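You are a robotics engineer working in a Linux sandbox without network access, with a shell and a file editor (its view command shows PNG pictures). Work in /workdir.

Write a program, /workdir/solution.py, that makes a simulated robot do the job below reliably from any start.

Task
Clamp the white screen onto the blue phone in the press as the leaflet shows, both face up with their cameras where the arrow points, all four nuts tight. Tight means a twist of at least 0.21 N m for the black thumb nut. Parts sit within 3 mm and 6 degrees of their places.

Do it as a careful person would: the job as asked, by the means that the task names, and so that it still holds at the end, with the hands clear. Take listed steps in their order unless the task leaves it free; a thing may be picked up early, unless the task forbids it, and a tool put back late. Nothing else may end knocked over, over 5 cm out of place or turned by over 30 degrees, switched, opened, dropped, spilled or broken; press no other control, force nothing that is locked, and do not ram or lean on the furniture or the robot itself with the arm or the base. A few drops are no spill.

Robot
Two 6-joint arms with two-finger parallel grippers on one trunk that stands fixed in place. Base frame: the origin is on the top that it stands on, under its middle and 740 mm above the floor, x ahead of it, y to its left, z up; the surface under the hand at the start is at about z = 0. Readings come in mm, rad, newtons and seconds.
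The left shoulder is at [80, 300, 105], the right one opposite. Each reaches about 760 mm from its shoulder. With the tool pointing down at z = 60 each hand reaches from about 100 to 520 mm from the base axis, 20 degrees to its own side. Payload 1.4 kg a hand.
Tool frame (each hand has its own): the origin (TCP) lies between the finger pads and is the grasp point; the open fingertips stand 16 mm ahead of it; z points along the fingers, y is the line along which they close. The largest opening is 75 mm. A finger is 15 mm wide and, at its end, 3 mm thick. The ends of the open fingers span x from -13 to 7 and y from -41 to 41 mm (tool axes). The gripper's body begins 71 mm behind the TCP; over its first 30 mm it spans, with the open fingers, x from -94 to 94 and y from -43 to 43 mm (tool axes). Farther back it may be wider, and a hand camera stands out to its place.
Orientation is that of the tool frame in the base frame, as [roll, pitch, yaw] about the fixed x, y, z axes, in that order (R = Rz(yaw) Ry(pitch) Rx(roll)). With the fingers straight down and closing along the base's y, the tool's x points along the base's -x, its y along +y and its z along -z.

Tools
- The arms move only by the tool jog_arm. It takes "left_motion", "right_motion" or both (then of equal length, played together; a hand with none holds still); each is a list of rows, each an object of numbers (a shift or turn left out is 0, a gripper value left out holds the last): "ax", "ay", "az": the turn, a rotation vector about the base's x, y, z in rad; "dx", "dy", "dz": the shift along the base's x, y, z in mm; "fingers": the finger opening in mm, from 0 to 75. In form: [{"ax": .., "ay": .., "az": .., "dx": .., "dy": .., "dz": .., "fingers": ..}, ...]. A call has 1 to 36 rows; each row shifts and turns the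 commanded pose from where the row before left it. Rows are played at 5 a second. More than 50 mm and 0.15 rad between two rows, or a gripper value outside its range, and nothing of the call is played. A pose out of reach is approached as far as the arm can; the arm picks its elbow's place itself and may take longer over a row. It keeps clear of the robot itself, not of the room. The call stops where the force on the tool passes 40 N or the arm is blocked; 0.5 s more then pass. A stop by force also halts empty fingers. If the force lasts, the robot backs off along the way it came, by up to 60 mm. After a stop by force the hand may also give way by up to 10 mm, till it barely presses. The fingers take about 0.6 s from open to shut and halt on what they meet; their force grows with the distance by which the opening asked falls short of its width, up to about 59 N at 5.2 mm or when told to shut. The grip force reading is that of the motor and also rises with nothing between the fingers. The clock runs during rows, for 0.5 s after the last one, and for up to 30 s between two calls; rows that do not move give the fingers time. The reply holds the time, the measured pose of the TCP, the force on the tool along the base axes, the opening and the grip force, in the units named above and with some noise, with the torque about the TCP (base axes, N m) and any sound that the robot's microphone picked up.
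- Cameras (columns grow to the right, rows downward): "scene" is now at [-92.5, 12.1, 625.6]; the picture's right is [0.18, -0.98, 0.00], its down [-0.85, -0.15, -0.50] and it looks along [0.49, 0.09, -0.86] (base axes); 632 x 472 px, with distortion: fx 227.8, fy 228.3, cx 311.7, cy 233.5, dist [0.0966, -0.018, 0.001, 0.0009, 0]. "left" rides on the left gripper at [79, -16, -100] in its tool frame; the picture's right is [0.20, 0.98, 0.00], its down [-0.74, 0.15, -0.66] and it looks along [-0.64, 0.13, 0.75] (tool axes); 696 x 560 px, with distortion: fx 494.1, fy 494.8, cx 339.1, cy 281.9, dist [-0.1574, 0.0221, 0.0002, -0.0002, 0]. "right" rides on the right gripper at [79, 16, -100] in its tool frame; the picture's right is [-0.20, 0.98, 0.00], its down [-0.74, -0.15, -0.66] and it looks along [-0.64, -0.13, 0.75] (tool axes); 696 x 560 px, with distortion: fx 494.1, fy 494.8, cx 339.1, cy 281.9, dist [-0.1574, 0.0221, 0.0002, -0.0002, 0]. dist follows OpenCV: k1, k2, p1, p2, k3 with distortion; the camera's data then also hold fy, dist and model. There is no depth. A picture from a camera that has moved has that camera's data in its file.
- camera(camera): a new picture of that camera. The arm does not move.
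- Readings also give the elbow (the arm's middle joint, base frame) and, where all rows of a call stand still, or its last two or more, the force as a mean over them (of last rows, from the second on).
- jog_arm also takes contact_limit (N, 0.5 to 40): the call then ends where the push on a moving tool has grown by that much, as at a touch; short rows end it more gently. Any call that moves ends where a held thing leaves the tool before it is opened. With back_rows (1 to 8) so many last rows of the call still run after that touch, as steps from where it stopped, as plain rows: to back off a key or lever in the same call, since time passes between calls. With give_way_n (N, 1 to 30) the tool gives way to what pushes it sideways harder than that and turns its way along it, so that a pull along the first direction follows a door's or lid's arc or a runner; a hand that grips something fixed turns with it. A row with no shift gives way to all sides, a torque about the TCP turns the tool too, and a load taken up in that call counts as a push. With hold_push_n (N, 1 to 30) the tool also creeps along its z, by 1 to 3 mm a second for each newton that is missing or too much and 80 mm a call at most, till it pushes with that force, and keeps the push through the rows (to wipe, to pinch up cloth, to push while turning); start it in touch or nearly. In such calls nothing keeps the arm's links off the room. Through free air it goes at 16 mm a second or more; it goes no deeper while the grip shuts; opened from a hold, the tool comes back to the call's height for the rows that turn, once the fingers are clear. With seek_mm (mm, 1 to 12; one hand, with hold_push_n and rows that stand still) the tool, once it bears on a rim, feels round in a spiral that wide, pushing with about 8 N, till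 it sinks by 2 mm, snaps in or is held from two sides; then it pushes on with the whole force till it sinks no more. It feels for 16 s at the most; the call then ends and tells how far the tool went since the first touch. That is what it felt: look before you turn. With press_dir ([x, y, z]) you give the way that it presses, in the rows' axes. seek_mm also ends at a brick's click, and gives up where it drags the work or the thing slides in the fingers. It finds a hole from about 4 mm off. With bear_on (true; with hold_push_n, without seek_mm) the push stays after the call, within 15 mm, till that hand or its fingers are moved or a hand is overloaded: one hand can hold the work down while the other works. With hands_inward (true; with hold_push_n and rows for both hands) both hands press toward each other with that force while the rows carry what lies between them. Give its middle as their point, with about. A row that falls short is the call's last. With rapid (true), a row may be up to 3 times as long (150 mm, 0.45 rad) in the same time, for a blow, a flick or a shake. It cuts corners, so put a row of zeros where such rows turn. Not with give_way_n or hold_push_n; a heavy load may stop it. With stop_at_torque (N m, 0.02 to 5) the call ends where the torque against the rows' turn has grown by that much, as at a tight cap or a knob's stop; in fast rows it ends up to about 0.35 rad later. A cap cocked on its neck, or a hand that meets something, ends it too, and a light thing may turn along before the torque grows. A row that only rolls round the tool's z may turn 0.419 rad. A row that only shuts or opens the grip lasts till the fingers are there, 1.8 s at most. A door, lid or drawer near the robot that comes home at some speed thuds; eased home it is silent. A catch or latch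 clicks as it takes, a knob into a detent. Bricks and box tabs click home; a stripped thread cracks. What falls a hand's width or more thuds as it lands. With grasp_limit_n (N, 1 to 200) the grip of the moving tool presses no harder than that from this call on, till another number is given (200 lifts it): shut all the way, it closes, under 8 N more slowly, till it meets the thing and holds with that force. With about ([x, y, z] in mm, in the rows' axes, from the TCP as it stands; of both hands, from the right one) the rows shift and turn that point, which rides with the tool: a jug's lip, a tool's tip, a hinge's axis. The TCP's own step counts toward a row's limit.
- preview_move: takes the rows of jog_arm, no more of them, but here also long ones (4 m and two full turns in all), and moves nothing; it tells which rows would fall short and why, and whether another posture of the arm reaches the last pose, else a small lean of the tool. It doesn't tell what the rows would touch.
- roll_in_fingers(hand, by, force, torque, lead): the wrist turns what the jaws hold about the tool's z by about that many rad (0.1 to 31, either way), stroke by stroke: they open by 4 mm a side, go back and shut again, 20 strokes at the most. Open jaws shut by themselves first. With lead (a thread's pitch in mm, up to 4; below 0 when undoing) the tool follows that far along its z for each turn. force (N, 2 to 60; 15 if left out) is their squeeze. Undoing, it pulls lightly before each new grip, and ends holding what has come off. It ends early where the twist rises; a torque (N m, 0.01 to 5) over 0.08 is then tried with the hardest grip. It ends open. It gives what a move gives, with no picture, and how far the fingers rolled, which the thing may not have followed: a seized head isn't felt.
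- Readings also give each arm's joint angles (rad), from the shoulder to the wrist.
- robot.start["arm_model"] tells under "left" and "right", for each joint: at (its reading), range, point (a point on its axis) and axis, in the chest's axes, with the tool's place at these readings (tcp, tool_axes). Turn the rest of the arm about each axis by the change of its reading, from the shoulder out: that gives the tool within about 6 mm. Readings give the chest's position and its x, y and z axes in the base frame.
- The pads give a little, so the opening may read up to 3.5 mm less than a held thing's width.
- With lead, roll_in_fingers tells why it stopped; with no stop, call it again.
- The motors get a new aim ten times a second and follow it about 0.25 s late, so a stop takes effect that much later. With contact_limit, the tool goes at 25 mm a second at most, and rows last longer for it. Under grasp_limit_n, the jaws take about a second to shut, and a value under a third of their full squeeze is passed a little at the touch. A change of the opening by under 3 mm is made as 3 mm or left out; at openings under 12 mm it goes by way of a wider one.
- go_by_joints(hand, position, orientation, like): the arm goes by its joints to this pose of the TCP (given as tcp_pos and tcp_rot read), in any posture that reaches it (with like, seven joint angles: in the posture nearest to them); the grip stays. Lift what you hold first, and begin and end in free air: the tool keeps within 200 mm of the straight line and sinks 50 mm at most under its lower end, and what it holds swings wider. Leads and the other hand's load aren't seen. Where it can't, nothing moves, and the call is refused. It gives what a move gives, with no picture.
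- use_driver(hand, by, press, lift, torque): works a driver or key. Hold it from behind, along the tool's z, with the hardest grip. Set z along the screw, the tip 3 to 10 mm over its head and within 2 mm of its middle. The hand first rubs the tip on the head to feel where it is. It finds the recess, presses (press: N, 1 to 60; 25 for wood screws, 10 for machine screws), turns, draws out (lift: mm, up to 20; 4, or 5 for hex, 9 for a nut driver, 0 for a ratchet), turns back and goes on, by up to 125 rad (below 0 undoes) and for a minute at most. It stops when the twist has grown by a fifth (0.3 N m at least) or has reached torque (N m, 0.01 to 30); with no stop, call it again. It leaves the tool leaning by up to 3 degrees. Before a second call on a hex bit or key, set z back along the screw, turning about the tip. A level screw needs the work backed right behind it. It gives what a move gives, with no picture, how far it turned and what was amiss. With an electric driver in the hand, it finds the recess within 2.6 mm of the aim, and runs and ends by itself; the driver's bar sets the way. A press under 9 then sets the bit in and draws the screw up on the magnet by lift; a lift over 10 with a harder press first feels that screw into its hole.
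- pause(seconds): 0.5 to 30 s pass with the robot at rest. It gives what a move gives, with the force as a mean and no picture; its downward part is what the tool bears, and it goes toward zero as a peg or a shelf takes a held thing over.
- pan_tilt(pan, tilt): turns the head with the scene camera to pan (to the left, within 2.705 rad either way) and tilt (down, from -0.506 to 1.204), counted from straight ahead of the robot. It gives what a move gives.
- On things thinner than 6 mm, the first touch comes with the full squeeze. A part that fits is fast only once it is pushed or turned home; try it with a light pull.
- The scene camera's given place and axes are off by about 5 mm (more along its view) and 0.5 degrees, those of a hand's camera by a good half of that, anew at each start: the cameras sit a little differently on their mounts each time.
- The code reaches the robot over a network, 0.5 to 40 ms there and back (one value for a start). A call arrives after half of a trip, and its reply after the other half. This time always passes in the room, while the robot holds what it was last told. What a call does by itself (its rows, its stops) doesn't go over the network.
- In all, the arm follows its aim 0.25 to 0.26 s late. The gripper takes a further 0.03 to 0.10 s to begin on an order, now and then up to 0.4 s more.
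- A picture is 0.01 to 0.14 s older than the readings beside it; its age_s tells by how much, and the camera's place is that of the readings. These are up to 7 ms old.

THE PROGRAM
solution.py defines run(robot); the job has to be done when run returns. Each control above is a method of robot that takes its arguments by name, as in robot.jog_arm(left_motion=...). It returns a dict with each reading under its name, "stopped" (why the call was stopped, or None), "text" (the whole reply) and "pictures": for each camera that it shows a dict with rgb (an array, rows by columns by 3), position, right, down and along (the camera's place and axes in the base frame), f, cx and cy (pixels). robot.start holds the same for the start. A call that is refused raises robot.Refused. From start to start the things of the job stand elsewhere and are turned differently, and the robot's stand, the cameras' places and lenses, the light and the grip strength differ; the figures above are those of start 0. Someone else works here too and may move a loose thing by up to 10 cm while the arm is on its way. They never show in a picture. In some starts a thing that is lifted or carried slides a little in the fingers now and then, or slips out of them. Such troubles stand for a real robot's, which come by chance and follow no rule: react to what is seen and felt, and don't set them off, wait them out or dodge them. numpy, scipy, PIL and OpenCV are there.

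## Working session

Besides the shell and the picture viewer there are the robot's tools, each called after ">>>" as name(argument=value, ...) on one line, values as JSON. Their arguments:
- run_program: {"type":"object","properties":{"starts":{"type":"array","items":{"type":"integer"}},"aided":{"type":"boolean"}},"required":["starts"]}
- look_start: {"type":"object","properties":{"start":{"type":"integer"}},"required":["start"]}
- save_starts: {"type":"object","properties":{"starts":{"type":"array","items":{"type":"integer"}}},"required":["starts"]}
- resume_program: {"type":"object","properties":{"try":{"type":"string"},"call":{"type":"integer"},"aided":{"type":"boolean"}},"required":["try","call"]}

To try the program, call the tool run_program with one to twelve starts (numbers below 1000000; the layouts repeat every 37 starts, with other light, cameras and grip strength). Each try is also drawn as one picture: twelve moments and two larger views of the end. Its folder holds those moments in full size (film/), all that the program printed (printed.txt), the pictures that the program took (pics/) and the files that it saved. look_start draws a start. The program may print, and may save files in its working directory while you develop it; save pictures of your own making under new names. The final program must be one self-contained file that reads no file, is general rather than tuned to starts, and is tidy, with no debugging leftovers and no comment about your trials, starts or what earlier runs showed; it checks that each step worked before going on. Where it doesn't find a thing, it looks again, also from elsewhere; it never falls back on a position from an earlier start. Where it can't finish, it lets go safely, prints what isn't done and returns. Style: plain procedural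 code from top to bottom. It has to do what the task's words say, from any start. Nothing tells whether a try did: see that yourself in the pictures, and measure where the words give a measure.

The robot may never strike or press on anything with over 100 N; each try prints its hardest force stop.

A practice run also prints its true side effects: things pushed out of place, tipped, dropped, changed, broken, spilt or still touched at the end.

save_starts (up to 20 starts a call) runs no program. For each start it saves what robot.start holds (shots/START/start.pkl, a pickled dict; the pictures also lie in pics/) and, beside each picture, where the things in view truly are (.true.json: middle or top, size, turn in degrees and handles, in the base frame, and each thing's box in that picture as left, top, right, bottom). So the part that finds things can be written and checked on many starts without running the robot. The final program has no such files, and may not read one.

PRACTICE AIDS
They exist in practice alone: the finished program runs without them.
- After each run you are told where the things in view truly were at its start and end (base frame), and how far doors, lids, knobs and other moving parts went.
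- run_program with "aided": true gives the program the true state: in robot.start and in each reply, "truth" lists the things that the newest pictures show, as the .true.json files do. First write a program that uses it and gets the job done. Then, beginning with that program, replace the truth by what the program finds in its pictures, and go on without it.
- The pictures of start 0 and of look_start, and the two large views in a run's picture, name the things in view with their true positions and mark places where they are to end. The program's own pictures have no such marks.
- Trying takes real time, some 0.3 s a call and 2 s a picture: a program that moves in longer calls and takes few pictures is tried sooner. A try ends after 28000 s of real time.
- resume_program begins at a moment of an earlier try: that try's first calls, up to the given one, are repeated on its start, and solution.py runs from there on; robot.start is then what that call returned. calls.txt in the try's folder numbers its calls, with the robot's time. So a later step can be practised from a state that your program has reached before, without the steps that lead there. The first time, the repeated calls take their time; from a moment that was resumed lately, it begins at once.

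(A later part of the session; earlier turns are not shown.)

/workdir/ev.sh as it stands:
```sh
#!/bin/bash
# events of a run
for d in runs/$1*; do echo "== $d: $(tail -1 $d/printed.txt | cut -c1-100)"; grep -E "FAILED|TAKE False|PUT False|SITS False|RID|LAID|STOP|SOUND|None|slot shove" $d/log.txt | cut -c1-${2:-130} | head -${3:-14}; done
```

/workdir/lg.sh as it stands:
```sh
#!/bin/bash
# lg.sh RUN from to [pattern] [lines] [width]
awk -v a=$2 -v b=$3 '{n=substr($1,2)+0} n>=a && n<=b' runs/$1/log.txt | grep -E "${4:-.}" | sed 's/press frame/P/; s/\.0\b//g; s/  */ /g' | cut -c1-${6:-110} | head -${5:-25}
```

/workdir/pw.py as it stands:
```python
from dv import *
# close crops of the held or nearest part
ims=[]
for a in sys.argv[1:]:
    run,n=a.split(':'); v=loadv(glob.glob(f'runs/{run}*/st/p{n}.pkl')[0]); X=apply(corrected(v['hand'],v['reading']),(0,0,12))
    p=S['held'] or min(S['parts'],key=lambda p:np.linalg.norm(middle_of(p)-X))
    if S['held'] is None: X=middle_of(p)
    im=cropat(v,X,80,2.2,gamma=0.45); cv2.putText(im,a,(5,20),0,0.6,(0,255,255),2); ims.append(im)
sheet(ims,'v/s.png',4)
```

>>> run_program(starts=[112,113,114,115,116,117,118,119,120,121,122,123])

```text
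start 112: the program ran to its end; ended at 1276 s after 843 calls; force stops 0; side effects: none; picture: runs/046_start112/film.png
truly, at the start (base frame, mm): corner stop middle [93.0, 3.0, 7.0], turned -15.0 degrees; corner stop middle [239.0, -117.0, 7.0], turned -85.0 degrees; corner stop middle [437.0, -138.0, 7.0], turned -38.0 degrees; corner stop middle [226.0, -51.0, 7.0], turned 140.0 degrees; blue phone body middle [384.0, 151.0, 9.0], turned -95.0 degrees; white screen middle [433.0, -20.0, 12.0], turned -84.0 degrees; yellow foam pad middle [219.0, 289.0, 5.0], turned -74.0 degrees; red press plate middle [433.0, -344.0, 17.0], turned 89.0 degrees; rubber spring middle [237.0, 13.0, 6.0], turned -166.0 degrees; rubber spring middle [261.0, -293.0, 6.0], turned 116.0 degrees; rubber spring middle [249.0, -372.0, 6.0], turned 37.0 degrees; rubber spring middle [224.0, -199.0, 6.0], turned 67.0 degrees; black thumb nut middle [83.0, -104.0, 7.0], turned 26.0 degrees; black thumb nut middle [328.0, -312.0, 7.0], turned 35.0 degrees; black thumb nut middle [326.0, -445.0, 7.0], turned -35.0 degrees; leaflet middle [608.0, -45.0, 133.0], turned -87.0 degrees
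truly, at the end (base frame, mm): corner stop middle [294.0, -14.0, 22.0], turned 88.0 degrees; corner stop middle [294.0, -142.0, 22.0], turned -179.0 degrees; red press plate middle [326.0, -78.0, 51.0], turned 90.0 degrees; rubber spring middle [360.0, 21.0, 46.0], turned -67.0 degrees; rubber spring middle [360.0, -176.0, 46.0], turned 8.0 degrees; black thumb nut middle [290.0, -175.0, 59.0], turned -176.0 degrees; black thumb nut middle [360.0, 20.0, 59.0], turned 38.0 degrees; black thumb nut middle [360.0, -175.0, 59.0], turned 56.0 degrees; black thumb nut middle [290.0, 20.0, 59.0], turned 48.0 degrees; leaflet middle [608.0, -45.0, 133.0], turned -87.0 degrees
real 890 0.51 0.49 0.50 0.53
Done: the screen is clamped on the phone and all four nuts are tight.

start 113: the program ran to its end; ended at 1199 s after 779 calls; force stops 0; side effects: none; picture: runs/046_start113/film.png
truly, at the start (base frame, mm): corner stop middle [204.0, 251.0, 7.0], turned 161.0 degrees; corner stop middle [296.0, 380.0, 7.0], turned -137.0 degrees; corner stop middle [172.0, 142.0, 7.0], turned 125.0 degrees; corner stop middle [403.0, 138.0, 7.0], turned 34.0 degrees; blue phone body middle [391.0, 270.0, 10.0], turned -105.0 degrees; white screen middle [445.0, 25.0, 10.0], turned -81.0 degrees; yellow foam pad middle [142.0, 422.0, 5.0], turned -47.0 degrees; red press plate middle [529.0, -369.0, 17.0], turned 134.0 degrees; rubber spring middle [345.0, -323.0, 6.0], turned 14.0 degrees; rubber spring middle [422.0, -180.0, 6.0], turned 2.0 degrees; rubber spring middle [193.0, -323.0, 6.0], turned -69.0 degrees; black thumb nut middle [171.0, 4.0, 7.0], turned 116.0 degrees; black thumb nut middle [259.0, -128.0, 7.0], turned 152.0 degrees; black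 thumb nut middle [91.0, -146.0, 7.0], turned 15.0 degrees; leaflet middle [619.0, 23.0, 133.0], turned -90.0 degrees
truly, at the end (base frame, mm): corner stop middle [294.0, 87.0, 22.0], turned 90.0 degrees; corner stop middle [295.0, -42.0, 22.0], turned -180.0 degrees; red press plate middle [325.0, 22.0, 51.0], turned -90.0 degrees; rubber spring middle [360.0, 120.0, 46.0], turned -27.0 degrees; black thumb nut middle [290.0, 120.0, 59.0], turned 176.0 degrees; black thumb nut middle [360.0, 120.0, 59.0], turned 123.0 degrees; black thumb nut middle [360.0, -76.0, 59.0], turned -30.0 degrees; black thumb nut middle [290.0, -76.0, 59.0], turned -127.0 degrees; leaflet middle [619.0, 23.0, 133.0], turned -90.0 degrees
real 853 0.52 0.57 0.55 0.67
Done: the screen is clamped on the phone and all four nuts are tight.

start 114: the program ran to its end; ended at 1177 s after 764 calls; force stops 0; side effects: none; picture: runs/046_start114/film.png
truly, at the start (base frame, mm): corner stop middle [221.0, -29.0, 7.0], turned 168.0 degrees; corner stop middle [151.0, -49.0, 7.0], turned 97.0 degrees; corner stop middle [467.0, -136.0, 7.0], turned -85.0 degrees; corner stop middle [174.0, 115.0, 7.0], turned -121.0 degrees; blue phone body middle [457.0, 204.0, 14.0], turned -99.0 degrees; white screen middle [428.0, 53.0, 11.0], turned -91.0 degrees; yellow foam pad middle [309.0, 389.0, 5.0], turned 44.0 degrees; red press plate middle [485.0, -373.0, 17.0], turned -95.0 degrees; rubber spring middle [280.0, -193.0, 6.0], turned 106.0 degrees; rubber spring middle [218.0, -184.0, 6.0], turned -19.0 degrees; rubber spring middle [262.0, -377.0, 6.0], turned 161.0 degrees; rubber spring middle [224.0, -254.0, 6.0], turned 50.0 degrees; black thumb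 nut middle [102.0, -107.0, 7.0], turned -101.0 degrees; black thumb nut middle [376.0, -206.0, 7.0], turned -84.0 degrees; black thumb nut middle [212.0, -358.0, 7.0], turned 58.0 degrees; black thumb nut middle [167.0, -137.0, 7.0], turned 17.0 degrees
truly, at the end (base frame, mm): corner stop middle [295.0, 37.0, 22.0], turned 90.0 degrees; corner stop middle [294.0, -91.0, 22.0], turned 180.0 degrees; red press plate middle [326.0, -28.0, 51.0], turned -90.0 degrees; rubber spring middle [360.0, 70.0, 46.0], turned 96.0 degrees; rubber spring middle [360.0, -125.0, 46.0], turned 124.0 degrees; black thumb nut middle [290.0, 70.0, 59.0], turned 176.0 degrees; black thumb nut middle [360.0, -126.0, 59.0], turned 90.0 degrees; black thumb nut middle [290.0, -126.0, 59.0], turned 9.0 degrees; black thumb nut middle [360.0, 70.0, 59.0], turned -28.0 degrees; leaflet middle [621.0, -4.0, 133.0], turned -90.0 degrees
real 796 0.83 0.49 0.52 0.48
Done: the screen is clamped on the phone and all four nuts are tight.

start 115: the program ran to its end; ended at 1579 s after 1069 calls; force stops 0; side effects: none; picture: runs/046_start115/film.png
truly, at the start (base frame, mm): corner stop middle [201.0, -25.0, 7.0], turned -136.0 degrees; corner stop middle [85.0, 50.0, 7.0], turned 115.0 degrees; corner stop middle [296.0, -232.0, 7.0], turned -65.0 degrees; corner stop middle [150.0, 207.0, 7.0], turned -67.0 degrees; blue phone body middle [273.0, 129.0, 15.0], turned -7.0 degrees; white screen middle [407.0, 34.0, 12.0], turned -47.0 degrees; yellow foam pad middle [13.0, 162.0, 5.0], turned 126.0 degrees; red press plate middle [587.0, -275.0, 17.0], turned 20.0 degrees; rubber spring middle [366.0, -360.0, 6.0], turned -36.0 degrees; rubber spring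 middle [527.0, -70.0, 6.0], turned 8.0 degrees; rubber spring middle [415.0, -503.0, 6.0], turned 21.0 degrees; rubber spring middle [469.0, -491.0, 6.0], turned 80.0 degrees; black thumb nut middle [115.0, -74.0, 7.0], turned -20.0 degrees; black thumb nut middle [490.0, -167.0, 7.0], turned 18.0 degrees; black thumb nut middle [346.0, -289.0, 7.0], turned 113.0 degrees; black thumb nut middle [295.0, -372.0, 7.0], turned 45.0 degrees
truly, at the end (base frame, mm): red press plate middle [355.0, -107.0, 51.0], turned 135.0 degrees; rubber spring middle [261.0, -63.0, 46.0], turned 99.0 degrees; rubber spring middle [449.0, -153.0, 46.0], turned 6.0 degrees; rubber spring middle [310.0, -14.0, 46.0], turned -150.0 degrees; rubber spring middle [400.0, -201.0, 46.0], turned 156.0 degrees; black thumb nut middle [311.0, -14.0, 59.0], turned -144.0 degrees; black thumb nut middle [449.0, -152.0, 59.0], turned 16.0 degrees; black thumb nut middle [261.0, -63.0, 59.0], turned -177.0 degrees; black thumb nut middle [400.0, -202.0, 59.0], turned 61.0 degrees; leaflet middle [549.0, 110.0, 133.0], turned -45.0 degrees
real 1096 0.69 0.47 0.49 0.45
Done: the screen is clamped on the phone and all four nuts are tight.

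start 116: the program ran to its end; ended at 1077 s after 731 calls; force stops 0; side effects: none; picture: runs/046_start116/film.png
truly, at the start (base frame, mm): corner stop middle [365.0, 415.0, 7.0], turned 63.0 degrees; corner stop middle [581.0, 378.0, 7.0], turned 172.0 degrees; corner stop middle [189.0, 466.0, 7.0], turned -78.0 degrees; corner stop middle [178.0, 80.0, 7.0], turned 79.0 degrees; blue phone body middle [459.0, 336.0, 14.0], turned -82.0 degrees; white screen middle [459.0, 180.0, 12.0], turned -88.0 degrees; yellow foam pad middle [516.0, 488.0, 5.0], turned -48.0 degrees; red press plate middle [540.0, -232.0, 17.0], turned 99.0 degrees; rubber spring middle [322.0, -187.0, 6.0], turned -29.0 degrees; rubber spring middle [145.0, -182.0, 6.0], turned -80.0 degrees; rubber spring middle [244.0, 85.0, 6.0], turned -130.0 degrees; rubber spring middle [398.0, -34.0, 6.0], turned 90.0 degrees; black thumb nut middle [268.0, -102.0, 7.0], turned 115.0 degrees; black thumb nut middle [160.0, 20.0, 7.0], turned 171.0 degrees; black thumb nut middle [468.0, 52.0, 7.0], turned 52.0 degrees; black thumb nut middle [348.0, -81.0, 7.0], turned -28.0 degrees
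truly, at the end (base frame, mm): corner stop middle [294.0, 58.0, 22.0], turned -179.0 degrees; corner stop middle [294.0, 187.0, 22.0], turned 90.0 degrees; red press plate middle [326.0, 123.0, 51.0], turned 90.0 degrees; rubber spring middle [360.0, 221.0, 46.0], turned 145.0 degrees; black thumb nut middle [360.0, 220.0, 59.0], turned 57.0 degrees; black thumb nut middle [290.0, 220.0, 59.0], turned -97.0 degrees; black thumb nut middle [290.0, 24.0, 59.0], turned -58.0 degrees; black thumb nut middle [360.0, 24.0, 59.0], turned -106.0 degrees; leaflet middle [619.0, 123.0, 133.0], turned -90.0 degrees
real 762 0.54 0.86 0.52 0.49
Done: the screen is clamped on the phone and all four nuts are tight.

start 117: the program ran to its end; ended at 1276 s after 861 calls; force stops 0; side effects: none; picture: runs/046_start117/film.png
truly, at the start (base frame, mm): corner stop middle [452.0, 32.0, 7.0], turned -167.0 degrees; corner stop middle [250.0, 381.0, 7.0], turned 86.0 degrees; corner stop middle [166.0, 123.0, 7.0], turned -24.0 degrees; corner stop middle [151.0, -13.0, 7.0], turned -6.0 degrees; blue phone body middle [357.0, 289.0, 4.0], turned -115.0 degrees; white screen middle [450.0, 133.0, 12.0], turned -90.0 degrees; yellow foam pad middle [515.0, 452.0, 5.0], turned 166.0 degrees; red press plate middle [483.0, -242.0, 17.0], turned -5.0 degrees; rubber spring middle [118.0, -117.0, 6.0], turned 113.0 degrees; rubber spring middle [247.0, -34.0, 6.0], turned -48.0 degrees; rubber spring middle [443.0, -50.0, 6.0], turned -131.0 degrees; rubber spring middle [246.0, -282.0, 6.0], turned 120.0 degrees; black thumb nut middle [341.0, -137.0, 7.0], turned -129.0 degrees; black thumb nut middle [234.0, 183.0, 7.0], turned -87.0 degrees;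 black thumb nut middle [267.0, -213.0, 7.0], turned -176.0 degrees; black thumb nut middle [214.0, -341.0, 7.0], turned -136.0 degrees
truly, at the end (base frame, mm): corner stop middle [294.0, 8.0, 22.0], turned -180.0 degrees; corner stop middle [294.0, 137.0, 22.0], turned 88.0 degrees; red press plate middle [326.0, 72.0, 51.0], turned 90.0 degrees; rubber spring middle [360.0, 171.0, 46.0], turned 7.0 degrees; black thumb nut middle [360.0, 170.0, 59.0], turned 145.0 degrees; black thumb nut middle [290.0, 171.0, 59.0], turned 135.0 degrees; black thumb nut middle [360.0, -26.0, 59.0], turned -128.0 degrees; black thumb nut middle [290.0, -26.0, 59.0], turned 149.0 degrees; leaflet middle [604.0, 99.0, 133.0], turned -92.0 degrees
real 890 0.73 0.62 0.49 0.67
Done: the screen is clamped on the phone and all four nuts are tight.

start 118: the program ran to its end; ended at 1160 s after 809 calls; force stops 0; side effects: none; picture: runs/046_start118/film.png
truly, at the start (base frame, mm): corner stop middle [244.0, 64.0, 7.0], turned 8.0 degrees; corner stop middle [333.0, 367.0, 7.0], turned 138.0 degrees; corner stop middle [105.0, 134.0, 7.0], turned 70.0 degrees; blue phone body middle [415.0, 333.0, 15.0], turned -93.0 degrees; white screen middle [421.0, 165.0, 10.0], turned -85.0 degrees; yellow foam pad middle [399.0, 507.0, 5.0], turned -54.0 degrees; red press plate middle [358.0, -260.0, 17.0], turned 99.0 degrees; rubber spring middle [356.0, -79.0, 6.0], turned -62.0 degrees; rubber spring middle [192.0, -160.0, 6.0], turned 134.0 degrees; rubber spring middle [248.0, 135.0, 6.0], turned -161.0 degrees; rubber spring middle [208.0, -286.0, 6.0], turned -150.0 degrees; black thumb nut middle [484.0, 46.0, 7.0], turned 101.0 degrees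; black thumb nut middle [281.0, -46.0, 7.0], turned 81.0 degrees; black thumb nut middle [221.0, 2.0, 7.0], turned 99.0 degrees; black thumb nut middle [426.0, 13.0, 7.0], turned -132.0 degrees; leaflet middle [620.0, 212.0, 133.0], turned -90.0 degrees
truly, at the end (base frame, mm): corner stop middle [294.0, 187.0, 22.0], turned 90.0 degrees; corner stop middle [294.0, 58.0, 22.0], turned -178.0 degrees; red press plate middle [326.0, 122.0, 51.0], turned 90.0 degrees; rubber spring middle [360.0, 220.0, 46.0], turned -37.0 degrees; black thumb nut middle [290.0, 24.0, 59.0], turned 35.0 degrees; black thumb nut middle [290.0, 220.0, 59.0], turned 54.0 degrees; black thumb nut middle [360.0, 220.0, 59.0], turned 127.0 degrees; black thumb nut middle [360.0, 24.0, 59.0], turned 161.0 degrees; leaflet middle [620.0, 212.0, 133.0], turned -90.0 degrees
real 841 0.57 0.48 0.57 0.48
Done: the screen is clamped on the phone and all four nuts are tight.

start 119: the program ran to its end; ended at 1156 s after 799 calls; force stops 0; side effects: none; picture: runs/046_start119/film.png
truly, at the start (base frame, mm): corner stop middle [216.0, -31.0, 7.0], turned -78.0 degrees; corner stop middle [278.0, 59.0, 7.0], turned -83.0 degrees; corner stop middle [215.0, 181.0, 7.0], turned -95.0 degrees; corner stop middle [168.0, 99.0, 7.0], turned -111.0 degrees; blue phone body middle [432.0, 178.0, 15.0], turned -80.0 degrees; white screen middle [447.0, 17.0, 12.0], turned -89.0 degrees; yellow foam pad middle [255.0, 308.0, 5.0], turned 177.0 degrees; red press plate middle [499.0, -381.0, 17.0], turned -171.0 degrees; rubber spring middle [198.0, -129.0, 6.0], turned 149.0 degrees; rubber spring middle [346.0, -560.0, 6.0], turned 99.0 degrees; rubber spring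 middle [193.0, -385.0, 6.0], turned -110.0 degrees; rubber spring middle [396.0, -502.0, 6.0], turned 9.0 degrees; black thumb nut middle [341.0, -289.0, 7.0], turned 116.0 degrees; black thumb nut middle [201.0, -243.0, 7.0], turned -61.0 degrees; black thumb nut middle [311.0, -368.0, 7.0], turned -123.0 degrees; leaflet middle [612.0, 5.0, 133.0], turned -88.0 degrees
truly, at the end (base frame, mm): corner stop middle [356.0, -142.0, 22.0], turned -90.0 degrees; corner stop middle [294.0, -14.0, 22.0], turned 87.0 degrees; corner stop middle [294.0, -142.0, 22.0], turned -180.0 degrees; yellow foam pad middle [323.0, -79.0, 30.0], turned 90.0 degrees; red press plate middle [325.0, -78.0, 52.0], turned -90.0 degrees; rubber spring middle [291.0, -176.0, 46.0], turned 97.0 degrees; rubber spring middle [360.0, 21.0, 46.0], turned 131.0 degrees; rubber spring middle [289.0, 21.0, 46.0], turned 97.0 degrees; black thumb nut middle [360.0, -176.0, 59.0], turned -84.0 degrees; black thumb nut middle [290.0, 20.0, 59.0], turned -110.0 degrees; black thumb nut middle [360.0, 20.0, 59.0], turned -98.0 degrees; black thumb nut middle [290.0, -176.0, 59.0], turned 76.0 degrees; leaflet middle [612.0, 5.0, 133.0], turned -88.0 degrees
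real 855 0.46 0.47 0.56 0.48
Done: the screen is clamped on the phone and all four nuts are tight.

start 120: the program ran to its end; ended at 1229 s after 830 calls; force stops 0; side effects: none; picture: runs/046_start120/film.png
truly, at the start (base frame, mm): corner stop middle [229.0, 378.0, 7.0], turned -46.0 degrees; corner stop middle [163.0, 24.0, 7.0], turned 176.0 degrees; corner stop middle [243.0, 108.0, 7.0], turned 14.0 degrees; corner stop middle [195.0, 198.0, 7.0], turned 32.0 degrees; blue phone body middle [459.0, 149.0, 14.0], turned -104.0 degrees; white screen middle [419.0, -46.0, 9.0], turned -87.0 degrees; yellow foam pad middle [347.0, 171.0, 5.0], turned 96.0 degrees; red press plate middle [442.0, -383.0, 17.0], turned -14.0 degrees; rubber spring middle [191.0, -506.0, 6.0], turned 81.0 degrees; rubber spring middle [307.0, -282.0, 6.0], turned -175.0 degrees; rubber spring middle [200.0, -154.0, 6.0], turned 151.0 degrees; rubber spring middle [244.0, -310.0, 6.0], turned -71.0 degrees; black thumb nut middle [369.0, -498.0, 7.0], turned -86.0 degrees; black thumb nut middle [250.0, -44.0, 7.0], turned -47.0 degrees; leaflet middle [618.0, -32.0, 133.0], turned -90.0 degrees
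truly, at the end (base frame, mm): corner stop middle [294.0, -142.0, 22.0], turned -180.0 degrees; corner stop middle [294.0, -13.0, 22.0], turned 90.0 degrees; red press plate middle [326.0, -77.0, 51.0], turned 90.0 degrees; rubber spring middle [360.0, 20.0, 46.0], turned 169.0 degrees; rubber spring middle [360.0, -175.0, 46.0], turned 113.0 degrees; black thumb nut middle [290.0, 20.0, 59.0], turned -3.0 degrees; black thumb nut middle [360.0, -176.0, 59.0], turned -128.0 degrees; black thumb nut middle [360.0, 21.0, 59.0], turned -116.0 degrees; black thumb nut middle [290.0, -176.0, 59.0], turned 172.0 degrees; leaflet middle [618.0, -32.0, 133.0], turned -90.0 degrees
real 845 0.58 0.52 0.62 0.59
Done: the screen is clamped on the phone and all four nuts are tight.

start 121: the program ran to its end; ended at 1046 s after 699 calls; force stops 0; side effects: none; picture: runs/046_start121/film.png
truly, at the start (base frame, mm): corner stop middle [111.0, 152.0, 7.0], turned -100.0 degrees; corner stop middle [253.0, -148.0, 7.0], turned -42.0 degrees; corner stop middle [227.0, 210.0, 7.0], turned -4.0 degrees; corner stop middle [161.0, -176.0, 7.0], turned -115.0 degrees; blue phone body middle [284.0, 114.0, 15.0], turned -38.0 degrees; white screen middle [424.0, 2.0, 12.0], turned -50.0 degrees; yellow foam pad middle [133.0, 48.0, 5.0], turned -108.0 degrees; red press plate middle [681.0, -264.0, 17.0], turned 83.0 degrees; rubber spring middle [474.0, -466.0, 6.0], turned 92.0 degrees; rubber spring middle [508.0, -183.0, 6.0], turned 11.0 degrees; black thumb nut middle [339.0, -380.0, 7.0], turned 83.0 degrees; black thumb nut middle [221.0, -325.0, 7.0], turned 164.0 degrees; black thumb nut middle [471.0, -311.0, 7.0], turned 13.0 degrees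; black thumb nut middle [356.0, -234.0, 7.0], turned -147.0 degrees; leaflet middle [546.0, 118.0, 133.0], turned -46.0 degrees
truly, at the end (base frame, mm): corner stop middle [379.0, -175.0, 22.0], turned -135.0 degrees; corner stop middle [288.0, -85.0, 22.0], turned 132.0 degrees; corner stop middle [331.0, -41.0, 22.0], turned 45.0 degrees; corner stop middle [422.0, -132.0, 22.0], turned -44.0 degrees; blue phone body middle [355.0, -109.0, 19.0], turned -45.0 degrees; white screen middle [356.0, -108.0, 24.0], turned -45.0 degrees; red press plate middle [355.0, -108.0, 52.0], turned 135.0 degrees; rubber spring middle [449.0, -153.0, 46.0], turned -67.0 degrees; rubber spring middle [262.0, -63.0, 46.0], turned -63.0 degrees; rubber spring middle [400.0, -202.0, 46.0], turned 102.0 degrees; black thumb nut middle [400.0, -202.0, 59.0], turned -71.0 degrees; black thumb nut middle [261.0, -63.0, 59.0], turned 14.0 degrees; black thumb nut middle [311.0, -14.0, 59.0], turned 119.0 degrees; black thumb nut middle [449.0, -152.0, 59.0], turned 119.0 degrees; leaflet middle [546.0, 118.0, 133.0], turned -46.0 degrees
real 776 0.46 0.49 0.50 0.48
Done: the screen is clamped on the phone and all four nuts are tight.

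start 122: the program ran to its end; ended at 1081 s after 758 calls; force stops 0; side effects: none; picture: runs/046_start122/film.png
truly, at the start (base frame, mm): corner stop middle [231.0, 79.0, 7.0], turned -98.0 degrees; corner stop middle [212.0, 494.0, 7.0], turned 32.0 degrees; blue phone body middle [427.0, 342.0, 15.0], turned -94.0 degrees; white screen middle [427.0, 72.0, 1.0], turned -86.0 degrees; yellow foam pad middle [437.0, 418.0, 5.0], turned 178.0 degrees; red press plate middle [437.0, -177.0, 17.0], turned -87.0 degrees; rubber spring middle [245.0, -144.0, 6.0], turned -137.0 degrees; rubber spring middle [326.0, -112.0, 6.0], turned 31.0 degrees; rubber spring middle [192.0, -7.0, 6.0], turned -179.0 degrees; rubber spring middle [165.0, -84.0, 6.0], turned 107.0 degrees; black thumb nut middle [334.0, -231.0, 7.0], turned -118.0 degrees; black thumb nut middle [249.0, 28.0, 7.0], turned -4.0 degrees; black thumb nut middle [90.0, -119.0, 7.0], turned -85.0 degrees; black thumb nut middle [262.0, -255.0, 7.0], turned -161.0 degrees; leaflet middle [616.0, 89.0, 133.0], turned -90.0 degrees
truly, at the end (base frame, mm): corner stop middle [294.0, 58.0, 22.0], turned -180.0 degrees; corner stop middle [294.0, 187.0, 22.0], turned 91.0 degrees; red press plate middle [325.0, 123.0, 51.0], turned -90.0 degrees; rubber spring middle [359.0, 220.0, 47.0], turned 127.0 degrees; black thumb nut middle [360.0, 24.0, 59.0], turned 87.0 degrees; black thumb nut middle [360.0, 220.0, 59.0], turned -118.0 degrees; black thumb nut middle [290.0, 220.0, 59.0], turned -120.0 degrees; black thumb nut middle [290.0, 24.0, 59.0], turned -155.0 degrees; leaflet middle [616.0, 89.0, 133.0], turned -90.0 degrees
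real 871 0.58 0.65 0.60 0.47
Done: the screen is clamped on the phone and all four nuts are tight.

start 123: the program ran to its end; ended at 1195 s after 821 calls; force stops 0; side effects: none; picture: runs/046_start123/film.png
truly, at the start (base frame, mm): corner stop middle [225.0, 86.0, 7.0], turned 166.0 degrees; corner stop middle [149.0, -108.0, 7.0], turned -16.0 degrees; corner stop middle [86.0, 132.0, 7.0], turned -1.0 degrees; corner stop middle [175.0, -25.0, 7.0], turned 52.0 degrees; blue phone body middle [413.0, 136.0, 14.0], turned -109.0 degrees; white screen middle [428.0, -14.0, 11.0], turned -90.0 degrees; yellow foam pad middle [353.0, 306.0, 5.0], turned -1.0 degrees; red press plate middle [437.0, -311.0, 17.0], turned -94.0 degrees; rubber spring middle [251.0, -123.0, 6.0], turned -98.0 degrees; rubber spring middle [305.0, -255.0, 6.0], turned -114.0 degrees; rubber spring middle [468.0, -105.0, 6.0], turned -30.0 degrees; black thumb nut middle [283.0, -361.0, 7.0], turned 116.0 degrees; black thumb nut middle [411.0, -529.0, 7.0], turned -33.0 degrees; black thumb nut middle [214.0, -209.0, 7.0], turned 13.0 degrees; leaflet middle [619.0, -77.0, 133.0], turned -90.0 degrees
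truly, at the end (base frame, mm): corner stop middle [294.0, -142.0, 22.0], turned -178.0 degrees; corner stop middle [294.0, -13.0, 22.0], turned 90.0 degrees; red press plate middle [325.0, -77.0, 51.0], turned -90.0 degrees; rubber spring middle [361.0, 21.0, 46.0], turned -67.0 degrees; rubber spring middle [360.0, -175.0, 46.0], turned -38.0 degrees; black thumb nut middle [360.0, 21.0, 59.0], turned 124.0 degrees; black thumb nut middle [290.0, 21.0, 59.0], turned 44.0 degrees; black thumb nut middle [290.0, -176.0, 59.0], turned 34.0 degrees; black thumb nut middle [360.0, -176.0, 59.0], turned 47.0 degrees; leaflet middle [619.0, -77.0, 133.0], turned -90.0 degrees
real 823 0.56 0.55 0.56 0.48
Done: the screen is clamped on the phone and all four nuts are tight.
```

```bash
cd /workdir; ./ev.sh 046 120 16 | sed 's/: Done.*//'
```

```text
== runs/046_start112
[162 p52]   STOP jog_arm stopped in row 4 (left hand): the held thing left the tool; the commanded pose is now the measu
[162 p52] TRAVEL FAILED left (325.9 -73.5 93.3 y90.0 t157.5)
[162 p52] PUT False
[162 p52] PUT False
[162 p52] PUT False
[164 p52] RID None
[178 p56] TAKE False gap 75.1 grip 0.0
[181 p57] APPROACH FAILED
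[181 p57] TAKE False gap 75.1 grip 0.1
[202 p64] PUT False
[205 p65] PUT False
[208 p66] PUT False
[214 p66] LAID
[214 p66] RID None
[337 p98] PUT False
[401 p117] APPROACH FAILED
== runs/046_start113
[152 p55] APPROACH FAILED
[152 p55] TAKE False gap 75.0 grip 0.1
[431 p139] PUT False
[436 p141] PUT False
[441 p143] PUT False
[448 p143] LAID
[448 p143] RID None
== runs/046_start114
[353 p106] PUT False
[353 p106] PUT False
[353 p106] PUT False
[359 p106] LAID
[359 p106] RID None
== runs/046_start115
[198 p62]   STOP jog_arm None ["right hand out of reach, approached as far as the arm can: row 1 (row 1: the arm would m
[199 p62]   STOP jog_arm None ["right hand out of reach, approached as far as the arm can: row 1 (row 1: the arm would m
[200 p62]   STOP jog_arm None ["right hand out of reach, approached as far as the arm can: row 1 (row 1: the arm would m
[201 p62] APPROACH FAILED
[201 p62] TAKE False gap 73.1 grip 0.1
[345 p99] PUT False
[388 p111]   STOP jog_arm None ['right hand out of reach, approached as far as the arm can: row 2 (row 2: joint 4 at its
[389 p112] SITS False spring
[407 p116] LAID
[407 p116] RID None
[532 p150] APPROACH FAILED
[532 p150] TAKE False gap 45.8 grip 0.0
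== runs/046_start116
[104 p39] PLAN stop left slot None cost 6.5 seat [-6.5, -2.0, -1.57, 0.0, -0.28] gap 45 at (575.7 372.0 -0.7 y171.7 t0.0
[110 p41] APPROACH FAILED
[110 p41] TAKE False gap 45.3 grip 0.0
[110 p41] PLAN stop left slot None cost 7.5 seat [-2.0, -6.5, 3.14, 0.52, -0.2] gap 45 at (577.0 371.9 0.4 y171.5 t0.1)
[125 p44] LAID
== runs/046_start117
[150 p50] APPROACH FAILED
[150 p50] TAKE False gap 75.0 grip 0.1
[309 p92] SITS False spring
[327 p96] LAID
[327 p96] RID None
[528 p148] PUT False
== runs/046_start118
[160 p53]   STOP jog_arm stopped in row 5 (left hand): the held thing left the tool; the commanded pose is now the measu
[160 p53] TRAVEL FAILED left (326.1 123.9 96.8 y89.7 t179.9)
[160 p53] PUT False
[160 p53] PUT False
[160 p53] PUT False
[162 p53] RID None
[178 p58] PUT False
[189 p61] PLAN screen None
== runs/046_start119
[304 p91] APPROACH FAILED
[304 p91] TAKE False gap 35.5 grip 0.0
[306 p92] APPROACH FAILED
[306 p92] TAKE False gap 35.5 grip 0.0
[418 p123] PLAN nut right slot None cost 5.9 seat [0.0, 0.0, 0.0, -0.13, 0.1] gap 46 at (114.6 -382.2 1.3 y-0.1 t0.1)
[421 p124]   STOP jog_arm None ["right hand out of reach, approached as far as the arm can: row 3 (row 3: the arm would 
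[422 p124] APPROACH FAILED
[422 p124] TAKE False gap 45.6 grip 0.1
[422 p124] PLAN nut right slot None cost 10.4 seat [0.0, 0.0, 0.0, 0.0, 0.1] gap 46 at (112.2 -379.8 1.4 y-0.1 t0.1)
[425 p125]   STOP jog_arm None ["right hand out of reach, approached as far as the arm can: row 2 (row 2: the arm would 
[426 p125] APPROACH FAILED
[426 p125] TAKE False gap 45.6 grip 0.1
[429 p126]   STOP jog_arm None ["right hand out of reach, approached as far as the arm can: row 2 (row 2: the arm would 
[430 p126] APPROACH FAILED
[430 p126] TAKE False gap 35.5 grip 0.1
[430 p126] PLAN nut right slot None cost 13.7 seat [0.0, 0.0, 0.0, -0.13, 0.1] gap 46 at (111.4 -380.8 1.0 y-0.1 t0.1)
== runs/046_start120
[311 p89] PUT False
== runs/046_start121
[203 p66] PUT False
[325 p104] SITS False nut
== runs/046_start122
[353 p102] SITS False nut
== runs/046_start123
[81 p32] PUT False
[241 p68] APPROACH FAILED
[241 p68] TAKE False gap 45.2 grip 0.1
[243 p69] APPROACH FAILED
[243 p69] TAKE False gap 45.2 grip 0.0
[288 p82] PUT False
```

View /workdir/runs/046_start115/film.png

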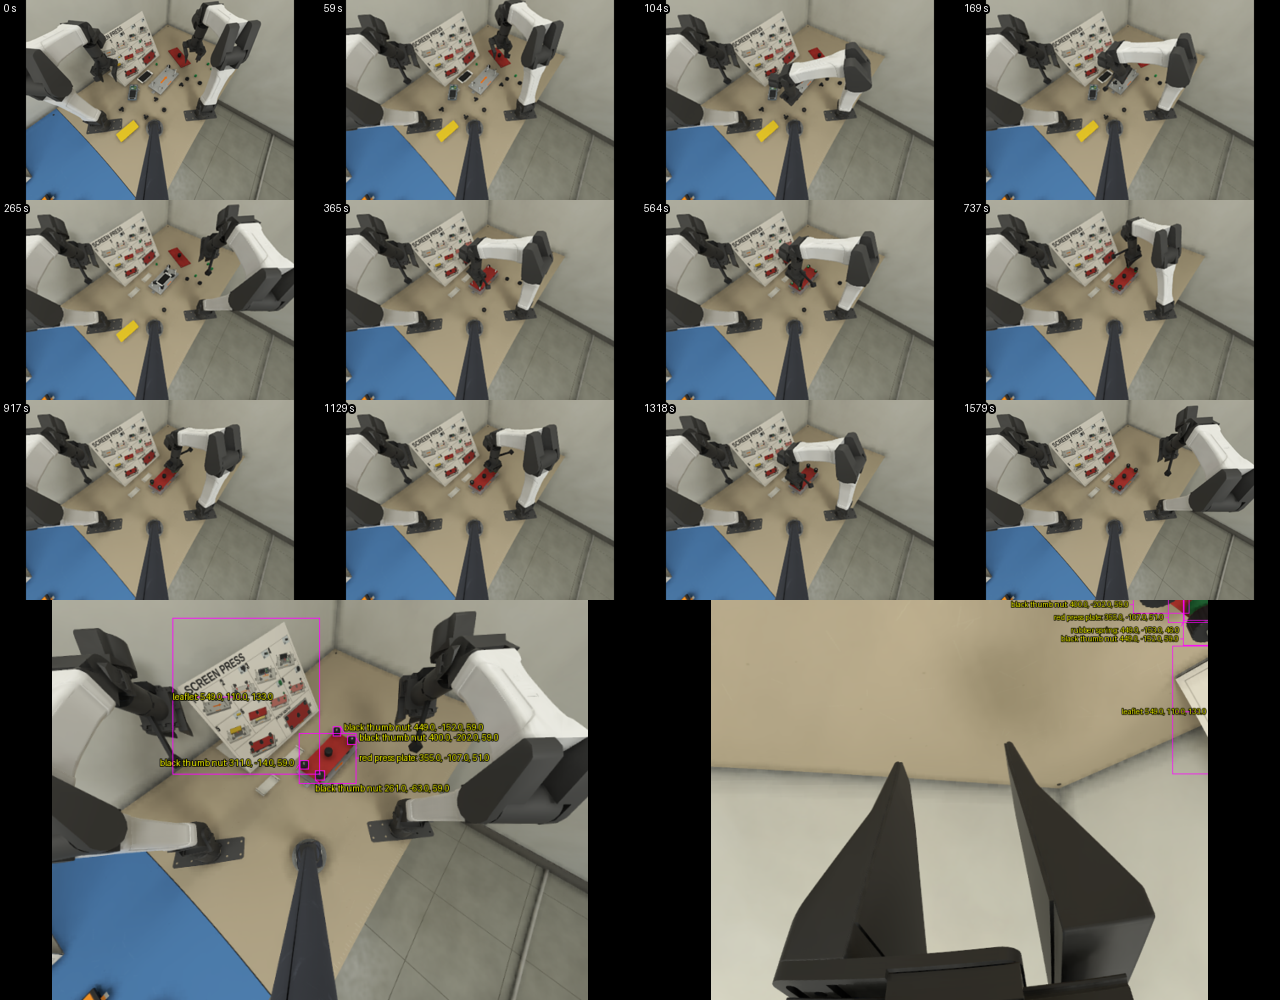

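```bash
cd /workdir && ./lg.sh 046_start119 418 520 "PLAN|TAKE|STOP|LAID|SITS|KIND" 40 150; echo; ./lg.sh 046_start118 160 215 "PLAN|TAKE|spot|LAID|SITS|KIND" 20 150
```

```text
[418 p123] SITS True nut
[418 p123] PLAN nut right slot None cost 5.9 seat [0, 0, 0, -0.13, 0.1] gap 46 at (114.6 -382.2 1.3 y-0.1 t0.1)
[421 p124] STOP jog_arm None ["right hand out of reach, approached as far as the arm can: row 3 (row 3: the arm would meet the robot's body; short by 
[422 p124] TAKE False gap 45.6 grip 0.1
[422 p124] PLAN nut right slot None cost 10.4 seat [0, 0, 0, 0, 0.1] gap 46 at (112.2 -379.8 1.4 y-0.1 t0.1)
[425 p125] STOP jog_arm None ["right hand out of reach, approached as far as the arm can: row 2 (row 2: the arm would meet the robot's body; short by 
[426 p125] TAKE False gap 45.6 grip 0.1
[426 p125] PLAN nut right slot 3 cost 13 seat [0, 0, 0.26, -0.13, 0] gap 36 at (113.5 -380.3 0.7 y-0.1 t0.1)
[429 p126] STOP jog_arm None ["right hand out of reach, approached as far as the arm can: row 2 (row 2: the arm would meet the robot's body; short by 
[430 p126] TAKE False gap 35.5 grip 0.1
[430 p126] PLAN nut right slot None cost 13.7 seat [0, 0, 0, -0.13, 0.1] gap 46 at (111.4 -380.8 1 y-0.1 t0.1)
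[433 p127] STOP jog_arm None ["right hand out of reach, approached as far as the arm can: row 2 (row 2: the arm would meet the robot's body; short by 
[434 p127] TAKE False gap 45.6 grip 0.1
[434 p127] PLAN nut right slot None cost 15.6 seat [0, 0, 0, -0.26, 0.2] gap 46 at (111.5 -380.5 1.3 y-0.1 t0.1)
[442 p129] STOP jog_arm stopped in row 5 (right hand): the held thing left the tool; the commanded pose is now the measured one []
[444 p129] TAKE False gap 37.1 grip 0.1
[446 p130] PLAN nut right slot 3 cost 5.3 seat [0, 0, 0.26, -0.13, 0] gap 40 at (117.6 -385.7 0 y0 t0)
[449 p131] STOP jog_arm None ["right hand out of reach, approached as far as the arm can: row 2 (row 2: the arm would meet the robot's body; short by 
[450 p131] TAKE False gap 40.2 grip 0.1
[450 p131] PLAN nut right slot None cost 6.2 seat [0, 0, 0, -0.13, 0.1] gap 46 at (115.5 -384.3 0.9 y0 t0)
[453 p132] STOP jog_arm None ["right hand out of reach, approached as far as the arm can: row 2 (row 2: the arm would meet the robot's body; short by 
[454 p132] TAKE False gap 46 grip 0
[454 p132] PLAN nut right slot None cost 9.2 seat [0, 0, 0, 0, 0.1] gap 46 at (115.4 -382.9 1.6 y0 t0)
[457 p133] STOP jog_arm None ["right hand out of reach, approached as far as the arm can: row 2 (row 2: the arm would meet the robot's body; short by 
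[458 p133] TAKE False gap 46 grip 0.1
[458 p133] PLAN nut right slot 3 cost 11 seat [0, 0, 0.26, -0.13, 0] gap 40 at (117.4 -383.6 1.1 y0 t0)
[461 p134] STOP jog_arm None ["right hand out of reach, approached as far as the arm can: row 2 (row 2: the arm would meet the robot's body; short by 
[462 p134] TAKE False gap 39 grip 0.2
[462 p134] PLAN nut right slot 3 cost 13 seat [0, 0, 0.52, -0.39, 0] gap 40 at (115.6 -384.8 1.2 y0 t0)
[465 p135] STOP jog_arm None ["right hand out of reach, approached as far as the arm can: row 2 (row 2: the arm would meet the robot's body; short by 
[466 p135] TAKE False gap 39 grip 0
[466 p135] PLAN nut right slot None cost 11.7 seat [0, 0, 6.02, -0.13, 0.28] gap 46 at (115.1 -384.9 2.2 y0 t0)
[477 p138] TAKE True gap 30 grip 22.7
[482 p138] LAID
[482 p138] PLAN nut right slot 3 cost 0.9 seat [0, 0, 5.76, -0.13, 0] gap 46 at (212.7 -238.2 0 y-9.1 t0)
[491 p141] TAKE True gap 28.9 grip 22.3
[502 p144] SITS True nut
[502 p144] KIND nut True 546

[164 p54] spot screen0.83@433,177 phone1.00@437,325 pad1.00@401,511
[164 p54] PLAN phone left slot 0 cost 2.1 seat [0, 0, 0, 0.13, 0] gap 75 at (437.3 326 8.9 y-90.4 t0.3)
[175 p57] TAKE True gap 58.6 grip 24.7
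[189 p61] SITS True phone
[189 p61] KIND phone True 230
[189 p61] PLAN screen None
[191 p62] spot screen0.98@422,166 nut1.00@427,14 nut0.99@485,47
[191 p62] PLAN screen left slot tool_beside cost 6.8 seat [12, 2.5, 0, 0.13, 0] gap 68 at (423 166.6 7.4 y-84.4 t13.9)
[203 p64] PLAN screen left slot 0 cost 1.6 seat [0, 0, 0, 0.26, 0] gap 75 at (451.2 167.3 10 y-84.9 t0)
```

```bash
cd /workdir && ./lg.sh 046_start121 316 326 "refit|SITS|mv|PLAN" 12 130; echo; ./lg.sh 046_start122 344 354 "refit|SITS|mv|PLAN" 12 130; echo; ./lg.sh 046_start117 298 310 "refit|SITS|mv|PLAN" 12 130;  echo; ./lg.sh 046_start115 376 390 "refit|SITS|mv|PLAN|STOP" 14 130
```

```text
[316 p102] refit nut 0.84 272 d [ 0.1 -0. -0.2 0.2 -0.1 0. ]
[319 p102] mv 1 miss [-0.7 0.4 -0.7 0.2 0.2 -0.1] F [2.1 2. 0.2]
[320 p102] mv 1 miss [-1.1 0.2 2.3 0.4 -0. -0.1] F [2.1 2.4 7.7]
[323 p103] refit nut 0.85 327 d [-1. -0.3 0.6 1. 1.2 0. ]
[325 p104] refit nut 0.80 256 d [-0.6 -0.3 0.3 -0.1 1.1 0. ]
[325 p104] SITS False nut
[325 p104] PLAN nut right slot 2 cost 0.4 seat [0, 0, 2.09, 0.13, 0] gap 46 at (261.7 -64.6 61.7 y-45 t1.3)

[347 p100] mv 1 miss [-2.1 -1.3 0.5 -0.1 0.1 -0.2] F [-0.7 1.2 2.3]
[348 p100] mv 1 miss [-2.1 -1.7 2.5 -0.1 0.1 -0.2] F [1.1 0. 5.7]
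[351 p101] refit nut 0.89 335 d [-1.7 0.6 0.7 -0.2 1.6 0. ]
[353 p102] refit nut 0.85 268 d [-1.3 1. 0.3 0. 1.2 0. ]
[353 p102] SITS False nut
[353 p102] PLAN nut left slot 2 cost 0.4 seat [0, 0, 4.97, 0.13, 0] gap 46 at (288.5 220.2 61.2 y45 t1.1)

[298 p89] refit spring 0.86 194 d [-0. -0. 0.1 0.2 -0.5 0. ]
[302 p89] mv 1 miss [-0.4 0.2 2.5 -0.1 0.1 0. ] F [ 2. -0.7 6.4]
[303 p90] refit spring 0.78 175 d [ 0.1 0. -0. -0.1 -0.1 0. ]
[304 p90] mv 1 miss [0.7 0.6 2.1 0. 0.1 0.1] F [-1.9 1.5 4.3]
[307 p91] refit spring 0.33 56 d [-4.9 2.3 -2.9 0.4 -1. -0. ]
[309 p92] refit spring 0.29 45 d [-6.6 2.4 -2.8 0.1 -1.2 0. ]
[309 p92] SITS False spring

[376 p108] refit spring 0.73 168 d [ 0.5 0.1 1.4 0.7 -1.9 0. ]
[377 p108] mv 1 miss [ 0.3 0. -0.5 0.1 -0.2 0. ] F [-3.2 -0.2 -1.7]
[378 p109] refit spring 0.68 158 d [-0.2 -0. 0.3 -0.2 -0.1 -0. ]
[378 p109] refit spring 0.69 158 d [-0.3 -0.1 0.3 -0.3 0.1 0. ]
[378 p109] refit spring 0.68 158 d [-0.2 -0. 0.3 -0.1 -0.2 -0. ]
[381 p109] mv 1 miss [-2.2 -0.4 2.4 0.2 0.4 0.2] F [5.9 2. 8.3]
[382 p110] refit spring 0.75 176 d [ 0.6 0. 0.1 0.4 -2.6 -0. ]
[383 p110] mv 1 miss [-0.6 -0.2 4.1 0.2 -0.3 0.2] F [ 0.9 -0.6 6.4]
[384 p110] mv 1 miss [-0.9 -0.4 3.5 0.2 -0.2 0.3] F [2. 0.9 6.3]
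[387 p111] refit spring 0.36 85 d [ 2.4 -2.2 1.7 -2.3 0.5 0. ]
[388 p111] STOP jog_arm None ['right hand out of reach, approached as far as the arm can: row 2 (row 2: joint 4 at its end (1 is a
[389 p112] refit spring 0.35 79 d [ 2. -1.8 1.2 -1.5 0.4 -0. ]
[389 p112] SITS False spring
```

```bash
cd /workdir && cat pat2.py; python pw.py 046_start117:89 046_start117:90 046_start117:91 046_start117:92 046_start115:109 046_start115:110 046_start115:111 046_start115:112; ./lg.sh 046_start117 309 330 "PLAN|TAKE|spot|LAID|SITS|refit spring" 20 130;./lg.sh 046_start115 389 408 "PLAN|TAKE|spot|LAID|SITS|refit spring" 20 130
```

```text
from dv import *
# pat2.py radius RUN:n:x,y,z ...
r=int(sys.argv[1]); ims=[]
for a in sys.argv[2:]:
    run,n,X=a.split(':'); X=np.array(list(map(float,X.split(','))))
    for k in n.split(','):
        v=loadv(f'runs/{run}/st/p{k}.pkl'); im=cropat(v,apply(press_pose(),X),r,160/r,gamma=0.7); cv2.putText(im,run[4:]+':'+k,(5,20),0,0.6,(0,255,255),2); ims.append(im)
sheet(ims,'v/s.png',4)
[309 p92] refit spring 0.29 45 d [-6.6 2.4 -2.8 0.1 -1.2 0. ]
[309 p92] SITS False spring
[311 p93] spot nut0.99@234,182 spring0.81@346,176
[311 p93] PLAN spring left slot tool_across cost 12.7 seat [0, 0, 0, -0.13, 0] gap 31 at (346.5 176.7 46.4 y-19.4 t89.6)
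[313 p94] refit spring 0.91 205 d [-0.7 -0.2 -1.6 -0.8 0.8 0. ]
[315 p95] refit spring 0.91 238 d [-0.5 0.1 0.5 0. -0.3 -0. ]
[321 p96] refit spring 0.97 196 d [ 0.3 0.1 -0.1 -0.1 0.3 -1.1]
[321 p96] TAKE True gap 16.6 grip 3.2
[327 p96] LAID
[327 p96] PLAN spring left slot 3 cost 1.3 seat [0, 0, 5.5, 0.13, 0] gap 35 at (216.9 92.2 0 y1.5 t0)
[329 p97] refit spring 1.00 288 d [-6.1 -0.3 -2. -0. -0. -0. ]
[389 p112] refit spring 0.35 79 d [ 2. -1.8 1.2 -1.5 0.4 -0. ]
[389 p112] SITS False spring
[391 p113] spot nut1.00@348,-290 spring1.00@530,-71 spring0.92@444,-160
[391 p113] PLAN spring right slot tool_across cost 15.1 seat [0, 0, 0, 0.26, 0] gap 31 at (444.6 -160.9 59 y-172.9 t97.3)
[393 p114] refit spring 0.83 258 d [-3.8 4.7 -6. -1.1 0.7 -0. ]
[395 p115] refit spring 0.89 296 d [-0.6 0.2 -0.2 -0.1 0.1 -0. ]
[401 p116] refit spring 0.98 228 d [ 0.7 -0.3 -0.6 -0.7 -6.5 1.7]
[401 p116] TAKE True gap 15.7 grip 7.7
[407 p116] LAID
[407 p116] PLAN spring right slot 3 cost 1.6 seat [0, 0, 4.97, 0.26, 0] gap 35 at (461.9 -59.4 0 y108.4 t0)
```

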